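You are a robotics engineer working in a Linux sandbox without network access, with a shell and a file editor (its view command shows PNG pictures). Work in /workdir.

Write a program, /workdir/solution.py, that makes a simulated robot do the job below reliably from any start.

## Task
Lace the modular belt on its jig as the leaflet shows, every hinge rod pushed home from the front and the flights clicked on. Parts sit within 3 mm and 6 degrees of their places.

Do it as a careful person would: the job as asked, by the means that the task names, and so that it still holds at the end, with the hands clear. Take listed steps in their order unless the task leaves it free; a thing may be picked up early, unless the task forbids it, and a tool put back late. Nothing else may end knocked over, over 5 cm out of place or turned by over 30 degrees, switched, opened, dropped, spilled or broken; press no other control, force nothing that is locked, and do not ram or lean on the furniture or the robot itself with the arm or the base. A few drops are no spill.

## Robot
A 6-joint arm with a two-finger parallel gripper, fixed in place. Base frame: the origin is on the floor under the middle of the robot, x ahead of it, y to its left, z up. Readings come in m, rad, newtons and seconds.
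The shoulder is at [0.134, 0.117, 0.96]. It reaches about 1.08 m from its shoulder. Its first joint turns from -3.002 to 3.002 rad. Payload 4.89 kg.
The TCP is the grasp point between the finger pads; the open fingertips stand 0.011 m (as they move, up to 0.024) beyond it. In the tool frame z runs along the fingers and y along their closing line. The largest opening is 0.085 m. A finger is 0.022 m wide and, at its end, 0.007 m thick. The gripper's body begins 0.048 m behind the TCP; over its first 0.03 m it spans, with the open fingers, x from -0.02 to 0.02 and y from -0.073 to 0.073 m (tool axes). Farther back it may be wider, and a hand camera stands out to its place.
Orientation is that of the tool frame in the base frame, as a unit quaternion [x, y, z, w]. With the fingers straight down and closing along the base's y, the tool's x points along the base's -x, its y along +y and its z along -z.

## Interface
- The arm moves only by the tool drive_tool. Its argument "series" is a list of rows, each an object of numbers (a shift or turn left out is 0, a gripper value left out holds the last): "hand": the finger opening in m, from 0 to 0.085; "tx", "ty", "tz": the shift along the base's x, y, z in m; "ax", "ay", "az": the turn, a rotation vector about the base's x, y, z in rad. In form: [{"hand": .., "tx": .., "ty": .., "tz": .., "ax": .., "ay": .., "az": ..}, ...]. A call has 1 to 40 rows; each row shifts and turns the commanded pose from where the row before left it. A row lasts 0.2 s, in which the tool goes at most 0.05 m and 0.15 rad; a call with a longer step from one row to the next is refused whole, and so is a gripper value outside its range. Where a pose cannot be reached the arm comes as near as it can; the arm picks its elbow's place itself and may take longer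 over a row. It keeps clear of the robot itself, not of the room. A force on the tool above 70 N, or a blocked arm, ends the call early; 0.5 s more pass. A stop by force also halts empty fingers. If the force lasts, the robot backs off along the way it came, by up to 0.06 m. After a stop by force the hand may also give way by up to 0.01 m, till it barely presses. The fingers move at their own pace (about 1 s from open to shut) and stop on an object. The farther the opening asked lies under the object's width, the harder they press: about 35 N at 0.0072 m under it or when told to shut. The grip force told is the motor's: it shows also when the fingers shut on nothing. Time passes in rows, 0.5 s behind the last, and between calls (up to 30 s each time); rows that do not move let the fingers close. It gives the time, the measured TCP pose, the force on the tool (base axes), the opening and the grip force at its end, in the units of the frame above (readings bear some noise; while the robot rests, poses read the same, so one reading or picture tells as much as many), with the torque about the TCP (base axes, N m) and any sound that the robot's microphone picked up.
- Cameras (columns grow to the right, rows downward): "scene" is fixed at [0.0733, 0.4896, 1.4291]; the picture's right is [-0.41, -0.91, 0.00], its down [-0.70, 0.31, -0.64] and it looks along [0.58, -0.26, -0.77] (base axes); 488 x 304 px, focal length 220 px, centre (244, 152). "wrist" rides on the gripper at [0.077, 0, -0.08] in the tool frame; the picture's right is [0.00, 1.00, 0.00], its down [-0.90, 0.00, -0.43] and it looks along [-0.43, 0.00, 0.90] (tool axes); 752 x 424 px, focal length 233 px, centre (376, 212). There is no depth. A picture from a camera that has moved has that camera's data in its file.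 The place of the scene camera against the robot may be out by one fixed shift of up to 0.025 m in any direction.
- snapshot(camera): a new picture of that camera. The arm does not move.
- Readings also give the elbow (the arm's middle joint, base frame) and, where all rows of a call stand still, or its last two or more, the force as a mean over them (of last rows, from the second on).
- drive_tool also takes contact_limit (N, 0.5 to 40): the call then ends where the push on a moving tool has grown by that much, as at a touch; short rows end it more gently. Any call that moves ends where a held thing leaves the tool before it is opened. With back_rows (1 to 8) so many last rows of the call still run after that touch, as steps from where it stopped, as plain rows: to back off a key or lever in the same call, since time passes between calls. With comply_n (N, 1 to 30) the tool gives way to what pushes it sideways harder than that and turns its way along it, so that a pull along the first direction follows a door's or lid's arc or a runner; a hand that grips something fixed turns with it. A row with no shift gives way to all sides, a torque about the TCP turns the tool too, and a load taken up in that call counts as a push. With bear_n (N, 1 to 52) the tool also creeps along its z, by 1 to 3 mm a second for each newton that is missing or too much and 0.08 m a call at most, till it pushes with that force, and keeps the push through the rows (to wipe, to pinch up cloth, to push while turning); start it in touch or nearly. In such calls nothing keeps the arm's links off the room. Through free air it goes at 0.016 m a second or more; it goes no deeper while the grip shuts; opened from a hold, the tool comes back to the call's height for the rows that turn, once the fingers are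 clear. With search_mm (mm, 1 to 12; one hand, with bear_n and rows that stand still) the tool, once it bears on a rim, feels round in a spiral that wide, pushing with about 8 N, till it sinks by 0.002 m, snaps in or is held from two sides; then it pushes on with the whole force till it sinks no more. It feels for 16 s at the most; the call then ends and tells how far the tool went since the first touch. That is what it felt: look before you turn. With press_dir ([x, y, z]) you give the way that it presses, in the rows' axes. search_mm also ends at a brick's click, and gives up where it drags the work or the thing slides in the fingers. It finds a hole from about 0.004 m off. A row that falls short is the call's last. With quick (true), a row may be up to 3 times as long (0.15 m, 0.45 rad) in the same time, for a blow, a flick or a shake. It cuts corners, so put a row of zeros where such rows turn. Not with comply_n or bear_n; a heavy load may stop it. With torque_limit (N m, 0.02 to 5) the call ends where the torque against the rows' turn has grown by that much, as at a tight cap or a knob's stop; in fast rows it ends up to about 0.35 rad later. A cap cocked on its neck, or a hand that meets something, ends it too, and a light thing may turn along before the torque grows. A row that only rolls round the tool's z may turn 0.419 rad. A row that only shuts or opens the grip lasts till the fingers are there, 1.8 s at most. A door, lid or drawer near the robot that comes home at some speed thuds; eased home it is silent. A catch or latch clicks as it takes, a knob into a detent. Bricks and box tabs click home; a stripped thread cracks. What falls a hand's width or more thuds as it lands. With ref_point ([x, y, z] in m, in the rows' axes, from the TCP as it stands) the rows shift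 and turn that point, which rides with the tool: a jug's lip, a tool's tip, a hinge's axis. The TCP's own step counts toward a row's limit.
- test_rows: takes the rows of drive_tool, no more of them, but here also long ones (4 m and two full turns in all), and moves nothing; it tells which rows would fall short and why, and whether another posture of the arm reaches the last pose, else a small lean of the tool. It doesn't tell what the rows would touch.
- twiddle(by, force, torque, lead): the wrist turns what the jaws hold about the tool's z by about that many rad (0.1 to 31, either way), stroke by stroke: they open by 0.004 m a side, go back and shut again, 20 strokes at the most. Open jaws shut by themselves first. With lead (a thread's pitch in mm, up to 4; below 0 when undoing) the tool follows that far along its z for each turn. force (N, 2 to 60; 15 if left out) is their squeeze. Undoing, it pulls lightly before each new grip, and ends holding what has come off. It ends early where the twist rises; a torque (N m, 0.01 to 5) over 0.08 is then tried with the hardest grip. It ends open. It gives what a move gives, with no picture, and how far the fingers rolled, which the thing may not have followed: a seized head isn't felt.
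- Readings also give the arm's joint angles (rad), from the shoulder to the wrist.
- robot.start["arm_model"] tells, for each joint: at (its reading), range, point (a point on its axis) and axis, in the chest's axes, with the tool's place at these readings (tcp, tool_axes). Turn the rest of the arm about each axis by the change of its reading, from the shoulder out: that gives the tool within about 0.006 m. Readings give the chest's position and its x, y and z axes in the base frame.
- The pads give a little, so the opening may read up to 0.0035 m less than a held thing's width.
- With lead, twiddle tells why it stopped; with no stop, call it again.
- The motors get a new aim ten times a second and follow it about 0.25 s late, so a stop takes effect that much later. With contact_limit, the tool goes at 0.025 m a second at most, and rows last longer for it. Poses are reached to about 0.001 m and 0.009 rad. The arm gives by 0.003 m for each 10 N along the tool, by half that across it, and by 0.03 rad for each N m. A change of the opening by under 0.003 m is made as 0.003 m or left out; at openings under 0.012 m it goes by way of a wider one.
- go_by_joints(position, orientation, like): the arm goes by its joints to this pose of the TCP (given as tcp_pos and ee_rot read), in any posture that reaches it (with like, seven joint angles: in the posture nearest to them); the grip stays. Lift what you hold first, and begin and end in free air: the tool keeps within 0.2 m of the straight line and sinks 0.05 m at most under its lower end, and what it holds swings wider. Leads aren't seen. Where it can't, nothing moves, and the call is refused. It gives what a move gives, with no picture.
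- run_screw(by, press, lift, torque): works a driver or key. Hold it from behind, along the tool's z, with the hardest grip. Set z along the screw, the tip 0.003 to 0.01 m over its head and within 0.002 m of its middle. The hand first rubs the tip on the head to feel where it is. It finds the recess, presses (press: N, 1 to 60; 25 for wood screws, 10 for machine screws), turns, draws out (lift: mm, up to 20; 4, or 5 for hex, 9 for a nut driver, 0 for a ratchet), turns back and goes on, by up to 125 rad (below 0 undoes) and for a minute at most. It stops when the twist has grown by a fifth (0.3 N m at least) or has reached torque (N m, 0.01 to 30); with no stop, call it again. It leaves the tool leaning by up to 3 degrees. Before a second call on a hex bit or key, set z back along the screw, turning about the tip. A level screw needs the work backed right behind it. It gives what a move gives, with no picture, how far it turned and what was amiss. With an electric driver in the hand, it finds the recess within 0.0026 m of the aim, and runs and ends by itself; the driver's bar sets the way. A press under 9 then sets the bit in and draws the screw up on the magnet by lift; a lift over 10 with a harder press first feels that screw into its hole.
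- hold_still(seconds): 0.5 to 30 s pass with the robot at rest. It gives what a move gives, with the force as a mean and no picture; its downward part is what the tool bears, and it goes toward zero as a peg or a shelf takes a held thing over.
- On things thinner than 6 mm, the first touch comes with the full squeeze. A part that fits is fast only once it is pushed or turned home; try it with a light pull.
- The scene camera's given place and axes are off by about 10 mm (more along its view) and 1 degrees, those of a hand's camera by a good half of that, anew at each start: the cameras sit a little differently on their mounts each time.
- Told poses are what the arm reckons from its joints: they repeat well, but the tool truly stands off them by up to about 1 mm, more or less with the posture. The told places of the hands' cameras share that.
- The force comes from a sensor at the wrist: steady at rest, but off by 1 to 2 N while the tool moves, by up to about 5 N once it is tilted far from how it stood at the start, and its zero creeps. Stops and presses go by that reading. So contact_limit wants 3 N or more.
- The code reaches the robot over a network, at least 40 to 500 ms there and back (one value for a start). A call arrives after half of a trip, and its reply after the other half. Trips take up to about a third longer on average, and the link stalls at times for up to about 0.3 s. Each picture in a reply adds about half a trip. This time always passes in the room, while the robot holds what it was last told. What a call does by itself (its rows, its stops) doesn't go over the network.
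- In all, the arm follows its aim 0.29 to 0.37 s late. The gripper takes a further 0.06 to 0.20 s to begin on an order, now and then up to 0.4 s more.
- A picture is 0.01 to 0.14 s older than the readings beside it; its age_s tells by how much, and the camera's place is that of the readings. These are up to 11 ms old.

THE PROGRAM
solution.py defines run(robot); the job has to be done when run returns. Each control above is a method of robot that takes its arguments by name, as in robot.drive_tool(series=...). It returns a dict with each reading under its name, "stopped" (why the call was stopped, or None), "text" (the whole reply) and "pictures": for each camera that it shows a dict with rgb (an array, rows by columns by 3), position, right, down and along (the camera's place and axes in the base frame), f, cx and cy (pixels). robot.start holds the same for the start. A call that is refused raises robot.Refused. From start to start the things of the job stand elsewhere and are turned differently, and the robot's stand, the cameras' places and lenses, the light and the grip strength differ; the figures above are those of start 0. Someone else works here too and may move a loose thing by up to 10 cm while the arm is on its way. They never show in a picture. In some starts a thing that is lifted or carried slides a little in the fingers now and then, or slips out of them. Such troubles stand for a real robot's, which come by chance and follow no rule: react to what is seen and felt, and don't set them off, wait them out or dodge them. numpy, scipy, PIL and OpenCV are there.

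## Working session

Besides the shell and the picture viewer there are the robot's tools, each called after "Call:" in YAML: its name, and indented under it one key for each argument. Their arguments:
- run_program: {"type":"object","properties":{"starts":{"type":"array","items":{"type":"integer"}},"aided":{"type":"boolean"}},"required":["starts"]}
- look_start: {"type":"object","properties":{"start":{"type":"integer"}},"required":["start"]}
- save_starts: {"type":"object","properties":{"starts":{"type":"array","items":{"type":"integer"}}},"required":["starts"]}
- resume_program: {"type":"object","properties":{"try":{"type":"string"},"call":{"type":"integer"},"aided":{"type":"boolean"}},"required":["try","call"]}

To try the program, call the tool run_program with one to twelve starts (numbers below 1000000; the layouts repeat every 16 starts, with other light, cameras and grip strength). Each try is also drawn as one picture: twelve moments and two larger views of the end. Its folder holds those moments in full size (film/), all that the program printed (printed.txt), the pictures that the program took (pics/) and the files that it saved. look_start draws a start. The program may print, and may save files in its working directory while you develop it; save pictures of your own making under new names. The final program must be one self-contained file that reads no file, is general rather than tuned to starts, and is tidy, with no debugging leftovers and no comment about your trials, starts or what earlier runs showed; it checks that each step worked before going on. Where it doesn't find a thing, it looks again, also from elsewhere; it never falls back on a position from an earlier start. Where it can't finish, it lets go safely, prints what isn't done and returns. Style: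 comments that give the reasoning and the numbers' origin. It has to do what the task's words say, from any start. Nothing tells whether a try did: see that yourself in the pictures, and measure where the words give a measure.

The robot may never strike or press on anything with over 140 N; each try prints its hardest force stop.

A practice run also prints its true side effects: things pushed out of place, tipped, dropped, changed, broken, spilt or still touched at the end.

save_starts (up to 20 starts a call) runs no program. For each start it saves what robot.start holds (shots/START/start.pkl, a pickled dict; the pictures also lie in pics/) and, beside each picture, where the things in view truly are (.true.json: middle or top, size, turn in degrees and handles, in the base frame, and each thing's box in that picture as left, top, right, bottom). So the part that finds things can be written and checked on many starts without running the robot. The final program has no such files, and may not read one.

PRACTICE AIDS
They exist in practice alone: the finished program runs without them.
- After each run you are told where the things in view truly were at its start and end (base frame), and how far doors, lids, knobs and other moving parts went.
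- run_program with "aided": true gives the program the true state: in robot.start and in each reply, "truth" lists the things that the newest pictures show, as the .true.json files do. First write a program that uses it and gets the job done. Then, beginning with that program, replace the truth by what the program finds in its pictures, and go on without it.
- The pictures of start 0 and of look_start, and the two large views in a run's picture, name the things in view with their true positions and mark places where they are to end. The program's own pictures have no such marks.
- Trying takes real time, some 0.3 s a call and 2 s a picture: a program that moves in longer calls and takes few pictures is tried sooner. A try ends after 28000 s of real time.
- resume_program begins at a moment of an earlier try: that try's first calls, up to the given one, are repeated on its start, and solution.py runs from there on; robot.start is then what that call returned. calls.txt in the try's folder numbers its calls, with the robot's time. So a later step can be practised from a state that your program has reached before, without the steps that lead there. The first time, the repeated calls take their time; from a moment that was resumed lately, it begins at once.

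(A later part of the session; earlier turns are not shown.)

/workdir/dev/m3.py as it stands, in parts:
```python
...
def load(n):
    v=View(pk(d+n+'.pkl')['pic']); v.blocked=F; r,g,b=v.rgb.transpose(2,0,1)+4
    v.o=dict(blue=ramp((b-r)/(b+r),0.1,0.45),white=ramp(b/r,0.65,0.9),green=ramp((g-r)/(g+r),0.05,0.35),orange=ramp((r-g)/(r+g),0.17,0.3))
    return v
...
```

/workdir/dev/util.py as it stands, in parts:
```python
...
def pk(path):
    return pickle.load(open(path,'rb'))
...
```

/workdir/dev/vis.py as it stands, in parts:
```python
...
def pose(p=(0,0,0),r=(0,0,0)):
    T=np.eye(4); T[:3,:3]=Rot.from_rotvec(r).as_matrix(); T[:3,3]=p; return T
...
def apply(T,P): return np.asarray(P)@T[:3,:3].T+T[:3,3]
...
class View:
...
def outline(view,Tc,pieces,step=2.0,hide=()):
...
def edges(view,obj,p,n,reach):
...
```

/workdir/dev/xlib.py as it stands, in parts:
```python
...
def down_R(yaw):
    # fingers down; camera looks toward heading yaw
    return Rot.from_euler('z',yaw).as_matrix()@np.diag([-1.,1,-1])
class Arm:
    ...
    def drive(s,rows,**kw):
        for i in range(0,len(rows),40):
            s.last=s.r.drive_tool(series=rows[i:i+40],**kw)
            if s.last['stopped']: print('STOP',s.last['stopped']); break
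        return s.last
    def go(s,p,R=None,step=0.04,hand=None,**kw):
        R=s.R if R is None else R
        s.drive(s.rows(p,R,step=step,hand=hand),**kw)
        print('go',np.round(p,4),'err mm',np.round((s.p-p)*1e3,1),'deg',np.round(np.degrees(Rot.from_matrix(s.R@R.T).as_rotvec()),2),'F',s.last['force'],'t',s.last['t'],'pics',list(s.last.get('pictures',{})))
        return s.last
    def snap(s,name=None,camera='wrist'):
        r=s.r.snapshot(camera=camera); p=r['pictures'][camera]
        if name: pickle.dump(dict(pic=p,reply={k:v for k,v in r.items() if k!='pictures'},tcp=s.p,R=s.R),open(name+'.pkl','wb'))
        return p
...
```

View /tmp/a.png

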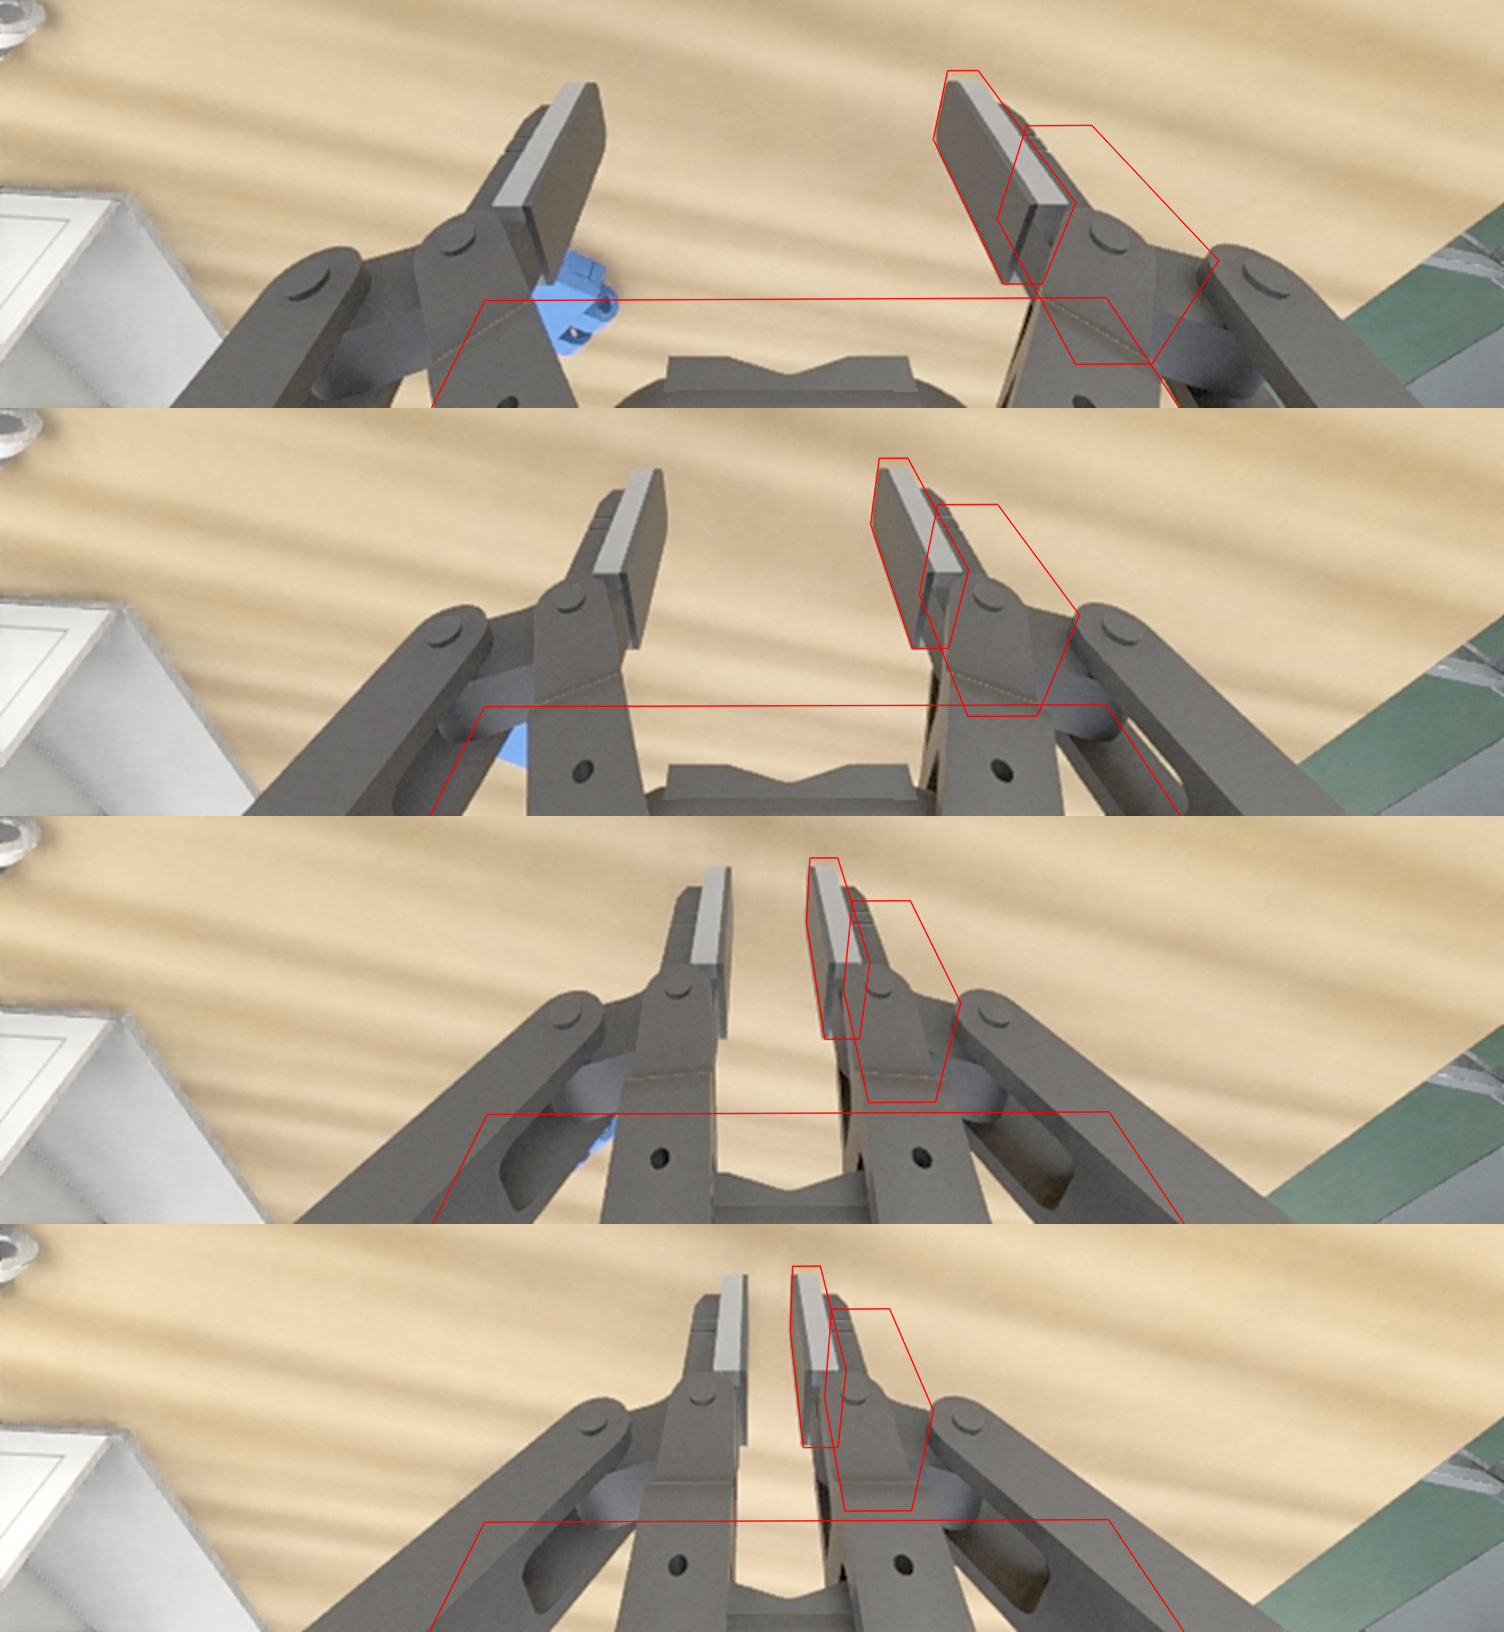

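```bash
cd /workdir/dev; cat > m5.py <<'EOF'
from util import *; from vis import *; import glob
np.set_printoptions(suppress=True,linewidth=200,precision=2)
A=[]
for f in glob.glob('../runs/004_start0/*.pkl'):
    P=pk(f); v=View(P['pic']); T=np.eye(4); T[:3,:3]=P['R']; T[:3,3]=P['tcp']; C=inv(T)@v.told
    A.append(np.r_[C[:3,3]*1e3,np.degrees(np.arcsin(-C[0,2]))])
print(np.mean(A,0),np.std(A,0),P['reply'].keys())
for s in range(16):
    st=pk(f'../shots/{s}/start.pkl'); v=View(st['pictures']['wrist']); T=np.eye(4); T[:3,:3]=Rot.from_quat(st['ee_rot']).as_matrix(); T[:3,3]=st['tcp_pos']; C=inv(T)@v.told
    hsv=cv2.cvtColor(st['pictures']['wrist']['rgb'],cv2.COLOR_RGB2HSV); m=(hsv[...,0]>8)&(hsv[...,0]<24)&(hsv[...,1]>60)&(hsv[...,2]>90)
    th=json.load(open(f'../shots/{s}/pics/000_scene.true.json'))['things']
    rr=sorted([round(float(np.hypot(t['centre'][0]-0.06,t['centre'][1])),3) for t in th],reverse=True)
    print(s,C[:3,3]*1e3,round(np.degrees(np.arcsin(-C[0,2])),2),'wood',np.median(v.rgb[m],0),'clip',round((v.rgb[m][:,0]>253).mean(),2),rr[:3],rr[-1])
EOF
python3 m5.py
```

```text
[ 76.85  -0.22 -80.85  25.46] [0.52 0.38 0.28 0.07] dict_keys(['stopped', 'text', 'taken', 'truth'])
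0 [ 76.4   -0.31 -80.8 ] 25.5 wood [230. 195. 139.] clip 0.0 [0.92, 0.782, 0.766] 0.518
1 [ 76.9    0.36 -80.4 ] 25.53 wood [218. 174. 118.] clip 0.0 [0.916, 0.764, 0.719] 0.497
2 [ 77.3   0.1 -80.9] 25.47 wood [244. 198. 137.] clip 0.29 [1.025, 1.011, 0.906] 0.629
3 [ 76.44  -0.1  -80.85] 25.5 wood [197. 154. 101.] clip 0.0 [0.861, 0.823, 0.707] 0.53
4 [ 77.   -0.3 -80.8] 25.55 wood [201. 155. 104.] clip 0.0 [0.939, 0.847, 0.797] 0.517
5 [ 77.04   0.5  -80.85] 25.55 wood [213. 176. 134.] clip 0.0 [0.917, 0.902, 0.851] 0.575
6 [ 79.1   -0.26 -79.9 ] 25.5 wood [217. 181. 128.] clip 0.0 [0.899, 0.865, 0.824] 0.527
7 [ 76.7   -0.24 -80.5 ] 25.43 wood [241. 194. 142.] clip 0.18 [0.935, 0.91, 0.906] 0.597
8 [ 77.4   -0.25 -80.7 ] 25.51 wood [205. 170. 112.] clip 0.0 [1.013, 0.941, 0.876] 0.568
9 [ 77.2   0.1 -80.5] 25.53 wood [238. 191. 127.] clip 0.12 [0.875, 0.753, 0.715] 0.503
10 [ 77.2  -0.3 -80.9] 25.48 wood [222. 189. 133.] clip 0.0 [0.949, 0.92, 0.9] 0.605
11 [ 76.74  -0.25 -81.05] 25.41 wood [210. 167. 113.] clip 0.0 [0.851, 0.814, 0.806] 0.55
12 [ 76.7    0.51 -80.8 ] 25.56 wood [219. 171. 112.] clip 0.05 [0.927, 0.887, 0.835] 0.529
13 [ 77.3   0.1 -80.6] 25.42 wood [207. 174. 126.] clip 0.0 [0.946, 0.904, 0.832] 0.531
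14 [ 76.5   0.6 -81. ] 25.55 wood [186. 145.  93.] clip 0.0 [0.832, 0.763, 0.727] 0.484
15 [ 77.66   0.1  -81.14] 25.46 wood [213. 161. 102.] clip 0.0 [0.864, 0.86, 0.819] 0.51
```

```bash
cd /workdir; cat dev/xlib.py > solution.py; cat >> solution.py <<'EOF'
def run(robot):
    A=Arm(robot); log=[]
    A.go([0.51,0.44,0.9],down_R(np.radians(45))); A.go([0.51,0.44,0.81],down_R(np.radians(45)))
    cmd=np.zeros(3)
    for d in [None,None,(0,0,0),'h']+[(0.3,0,0)]*4+[(-0.3,0,0)]*3+[(0,0,0.3)]*3+[(0,2,0),None,(0,-2,0),(0,20,0),None,(0,-20,0),None,'h',(0,0,20),(0,0,-20),None,(30,0,0),(-30,0,0),None,'h']:
        if d=='h': A.last=robot.hold_still(seconds=2.0)
        elif d is not None: A.drive([dict(tx=d[0]/1e3,ty=d[1]/1e3,tz=d[2]/1e3)]); cmd+=d
        log.append((d,cmd.copy(),A.p,A.R,A.snap()))
    pickle.dump(log,open('log.pkl','wb'))
EOF
```

```text
(no output)
```

Call:
run_program:
  starts: [0]

```text
start 0: the program ran to its end; ended at 45 s after 53 calls; force stops 0; side effects: none; picture: runs/006_start0/film.png
truly, at the start (base frame, m): plain belt module middle [0.371, 0.47, 0.747], turned 27.0 degrees; studded belt module middle [0.486, 0.637, 0.75], turned -89.0 degrees; plain belt module middle [0.339, 0.652, 0.747], turned -61.0 degrees; studded belt module middle [0.263, 0.589, 0.75], turned -43.0 degrees; plain belt module middle [0.425, 0.845, 0.747], turned -68.0 degrees; studded belt module middle [0.415, 0.377, 0.75], turned -97.0 degrees; plain belt module middle [0.604, 0.446, 0.747], turned 97.0 degrees; hinge rod middle [0.571, 0.229, 0.759], turned -56.0 degrees; hinge rod middle [0.59, 0.2, 0.759], turned -56.0 degrees; hinge rod middle [0.609, 0.172, 0.759], turned -56.0 degrees; hinge rod middle [0.628, 0.144,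 0.759], turned -56.0 degrees; hinge rod middle [0.647, 0.116, 0.759], turned -56.0 degrees; hinge rod middle [0.666, 0.088, 0.759], turned -56.0 degrees; belt flight middle [0.715, 0.428, 0.747], turned -152.0 degrees; belt flight middle [0.754, 0.282, 0.758], turned -70.0 degrees; belt flight middle [0.784, 0.144, 0.758], turned -61.0 degrees
truly, at the end (base frame, m): plain belt module middle [0.371, 0.47, 0.747], turned 27.0 degrees; studded belt module middle [0.486, 0.637, 0.75], turned -89.0 degrees; plain belt module middle [0.339, 0.652, 0.747], turned -61.0 degrees; studded belt module middle [0.263, 0.589, 0.75], turned -43.0 degrees; plain belt module middle [0.425, 0.845, 0.747], turned -68.0 degrees; studded belt module middle [0.415, 0.377, 0.75], turned -97.0 degrees; plain belt module middle [0.604, 0.446, 0.747], turned 97.0 degrees; hinge rod middle [0.571, 0.229, 0.759], turned -56.0 degrees; belt flight middle [0.715, 0.428, 0.747], turned -152.0 degrees; belt flight middle [0.754, 0.282, 0.758], turned -70.0 degrees; rod rest middle [0.623, 0.161, 0.75], turned -56.0 degrees; leaflet middle [0.753, 0.675, 0.873], turned -35.0 degrees
go [0.51 0.44 0.9 ] err mm [ 1.3 -0.1 -0.6] deg [ 0.19 -0.17 -0.23] F [0.1, 0.6, 0.1] t 4.7 pics []
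go [0.51 0.44 0.81] err mm [-0.2 -1.   0.3] deg [0.06 0.15 0.18] F [0.2, 0.6, 0.0] t 6.2 pics []
```

```bash
cd /workdir/dev; cat > m6.py <<'EOF'
from util import *; from vis import *; import glob
np.set_printoptions(suppress=True,linewidth=200,precision=2,sign=' ',floatmode='fixed')
log=pk(sorted(glob.glob('../runs/*/log.pkl'))[-1])
xs=np.load('x0.npy'); M=pose(xs[6:9],xs[9:12]); J=pose(xs[:3],xs[3:6])
t=np.vstack([box(-5.6,5.6,-9.6,9.6,0,3.1),box(-3.1,3.1,-6.9,6.9,7,7)[::2]]); teeth=[t+[(k-3)*0.04,0,0] for k in range(7)]; V=np.vstack(teeth)
for i,(d,cmd,p,R,pic) in enumerate(log):
    v=View(pic); g=v.rgb[...,1]; dark=np.clip((0.85-g/cv2.morphologyEx(g,cv2.MORPH_CLOSE,np.ones((41,41),np.uint8)))/0.3,0,1); v.blocked[250:]=1
    x=np.zeros(3)
    for reach in (4,2,1.5):
        o=outline(v,inv(v.told@M)@pose(x)@J,teeth); dd,ok=edges(v,dark,o[:,3:5],o[:,5:7],reach); o=o[ok]; m=(o[:,3:5]*o[:,5:7]).sum(1)+dd[ok]
        X=V[o[:,0].astype(int)]*(1-o[:,2:3])+V[o[:,1].astype(int)]*o[:,2:3]
        x=least_squares(lambda x:(v.pix(apply(inv(v.told@M)@pose(x)@J,X))*o[:,5:7]).sum(1)-0.2-m,x,loss='soft_l1',f_scale=0.3,x_scale=1e-3).x
    c=apply(v.told,[0,0.0346,0.106])
    if i==0: p0,c0,x0,R0=p,c,x,v.told[:3,:3]
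    print(f'{str(d):14}','tcp-cmd',(p-p0)*1e3-cmd,'camtcp-cmd',(c-c0)*1e3-cmd,'true-cmd',(c-c0-x+x0)*1e3-cmd,'rot',np.degrees(Rot.from_matrix(v.told[:3,:3]@R0.T).as_rotvec()))
EOF
python3 m6.py
```

```text
None           tcp-cmd [ 0.00  0.00  0.00] camtcp-cmd [ 0.00  0.00  0.00] true-cmd [ 0.00  0.00  0.00] rot [ 0.00  0.00  0.00]
None           tcp-cmd [ 0.00  0.00  0.00] camtcp-cmd [ 0.03 -0.09  0.13] true-cmd [ 0.03  0.00  0.15] rot [ 0.01 -0.02 -0.00]
(0, 0, 0)      tcp-cmd [-0.50  1.20 -0.10] camtcp-cmd [-0.67  1.32  0.14] true-cmd [-0.52  1.37  0.20] rot [ 0.01 -0.02  0.00]
h              tcp-cmd [-0.50  1.20 -0.10] camtcp-cmd [-0.66  1.32  0.14] true-cmd [-0.46  1.35  0.24] rot [ 0.02 -0.03  0.00]
(0.3, 0, 0)    tcp-cmd [-0.80  1.20 -0.10] camtcp-cmd [-0.96  1.32  0.14] true-cmd [-0.77  1.35  0.24] rot [ 0.02 -0.03  0.00]
(0.3, 0, 0)    tcp-cmd [-1.10  1.20 -0.10] camtcp-cmd [-1.26  1.32  0.14] true-cmd [-1.07  1.38  0.24] rot [ 0.02 -0.03  0.00]
(0.3, 0, 0)    tcp-cmd [-0.60  0.60  0.10] camtcp-cmd [-0.59  0.90  0.21] true-cmd [-0.53  0.85  0.18] rot [-0.01 -0.02  0.01]
(0.3, 0, 0)    tcp-cmd [-1.00  0.70  0.10] camtcp-cmd [-0.89  1.01  0.21] true-cmd [-0.86  0.86  0.21] rot [-0.01 -0.02  0.02]
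(-0.3, 0, 0)   tcp-cmd [-0.70  0.70  0.10] camtcp-cmd [-0.59  1.01  0.21] true-cmd [-0.55  0.86  0.21] rot [-0.01 -0.02  0.02]
(-0.3, 0, 0)   tcp-cmd [-0.40  0.70  0.10] camtcp-cmd [-0.29  1.01  0.21] true-cmd [-0.26  0.87  0.21] rot [-0.01 -0.02  0.02]
(-0.3, 0, 0)   tcp-cmd [-0.60  1.20  0.00] camtcp-cmd [-0.47  1.02  0.14] true-cmd [-0.51  1.19  0.16] rot [ 0.01 -0.03  0.00]
(0, 0, 0.3)    tcp-cmd [-0.40  1.10 -0.40] camtcp-cmd [-0.37  1.02 -0.17] true-cmd [-0.48  1.17 -0.18] rot [ 0.01 -0.02  0.00]
(0, 0, 0.3)    tcp-cmd [-0.40  1.10 -0.70] camtcp-cmd [-0.37  1.02 -0.47] true-cmd [-0.50  1.18 -0.47] rot [ 0.01 -0.02  0.00]
(0, 0, 0.3)    tcp-cmd [-0.60  1.00 -0.30] camtcp-cmd [-0.80  1.11  0.11] true-cmd [-0.59  1.08 -0.13] rot [-0.00 -0.01  0.01]
(0, 2, 0)      tcp-cmd [-0.70  1.50 -0.60] camtcp-cmd [-0.88  1.42 -0.18] true-cmd [-0.66  1.48 -0.20] rot [-0.00 -0.03  0.02]
None           tcp-cmd [-0.70  1.50 -0.60] camtcp-cmd [-0.88  1.32 -0.27] true-cmd [-0.63  1.44 -0.21] rot [ 0.00 -0.02  0.02]
(0, -2, 0)     tcp-cmd [-0.40  1.10 -0.60] camtcp-cmd [-0.57  1.22 -0.17] true-cmd [-0.51  1.09 -0.17] rot [ 0.01 -0.02  0.00]
(0, 20, 0)     tcp-cmd [-0.70  0.80 -0.30] camtcp-cmd [-0.89  1.07 -0.22] true-cmd [-0.76  1.03 -0.18] rot [-0.03 -0.01  0.01]
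None           tcp-cmd [-0.70  0.80 -0.30] camtcp-cmd [-0.90  1.01 -0.20] true-cmd [-0.80  0.99 -0.24] rot [-0.00 -0.01  0.01]
(0, -20, 0)    tcp-cmd [-0.50  1.60 -0.40] camtcp-cmd [-0.57  1.56 -0.14] true-cmd [-0.41  1.66 -0.17] rot [ 0.03 -0.03  0.01]
None           tcp-cmd [-0.50  1.60 -0.40] camtcp-cmd [-0.67  1.73 -0.16] true-cmd [-0.48  1.73 -0.18] rot [ 0.01 -0.03  0.01]
h              tcp-cmd [-0.50  1.70 -0.30] camtcp-cmd [-0.68  1.73 -0.26] true-cmd [-0.48  1.75 -0.21] rot [ 0.02 -0.02  0.01]
(0, 0, 20)     tcp-cmd [-0.40  1.60 -0.60] camtcp-cmd [-0.88  0.85  0.05] true-cmd [-0.94  0.86 -0.08] rot [ 0.02 -0.02  0.02]
(0, 0, -20)    tcp-cmd [-0.60  1.30 -0.20] camtcp-cmd [-0.82  1.52 -0.10] true-cmd [-0.60  1.36 -0.14] rot [ 0.01  0.01  0.01]
None           tcp-cmd [-0.60  1.30 -0.20] camtcp-cmd [-0.91  1.53 -0.09] true-cmd [-0.60  1.36 -0.07] rot [ 0.01 -0.00  0.01]
(30, 0, 0)     tcp-cmd [-0.90  0.90 -0.20] camtcp-cmd [-0.60  1.09 -0.11] true-cmd [-0.36  1.07 -0.17] rot [ 0.00  0.01 -0.02]
(-30, 0, 0)    tcp-cmd [-0.50  1.00 -0.90] camtcp-cmd [-0.62  0.91 -0.64] true-cmd [-0.44  1.01 -0.46] rot [ 0.01 -0.06  0.00]
None           tcp-cmd [-0.50  1.00 -0.90] camtcp-cmd [-0.56  0.91 -0.67] true-cmd [-0.37  0.99 -0.51] rot [ 0.00 -0.03  0.00]
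h              tcp-cmd [-0.40  1.10 -0.80] camtcp-cmd [-0.56  0.90 -0.68] true-cmd [-0.33  0.97 -0.53] rot [ 0.00 -0.02 -0.00]
```

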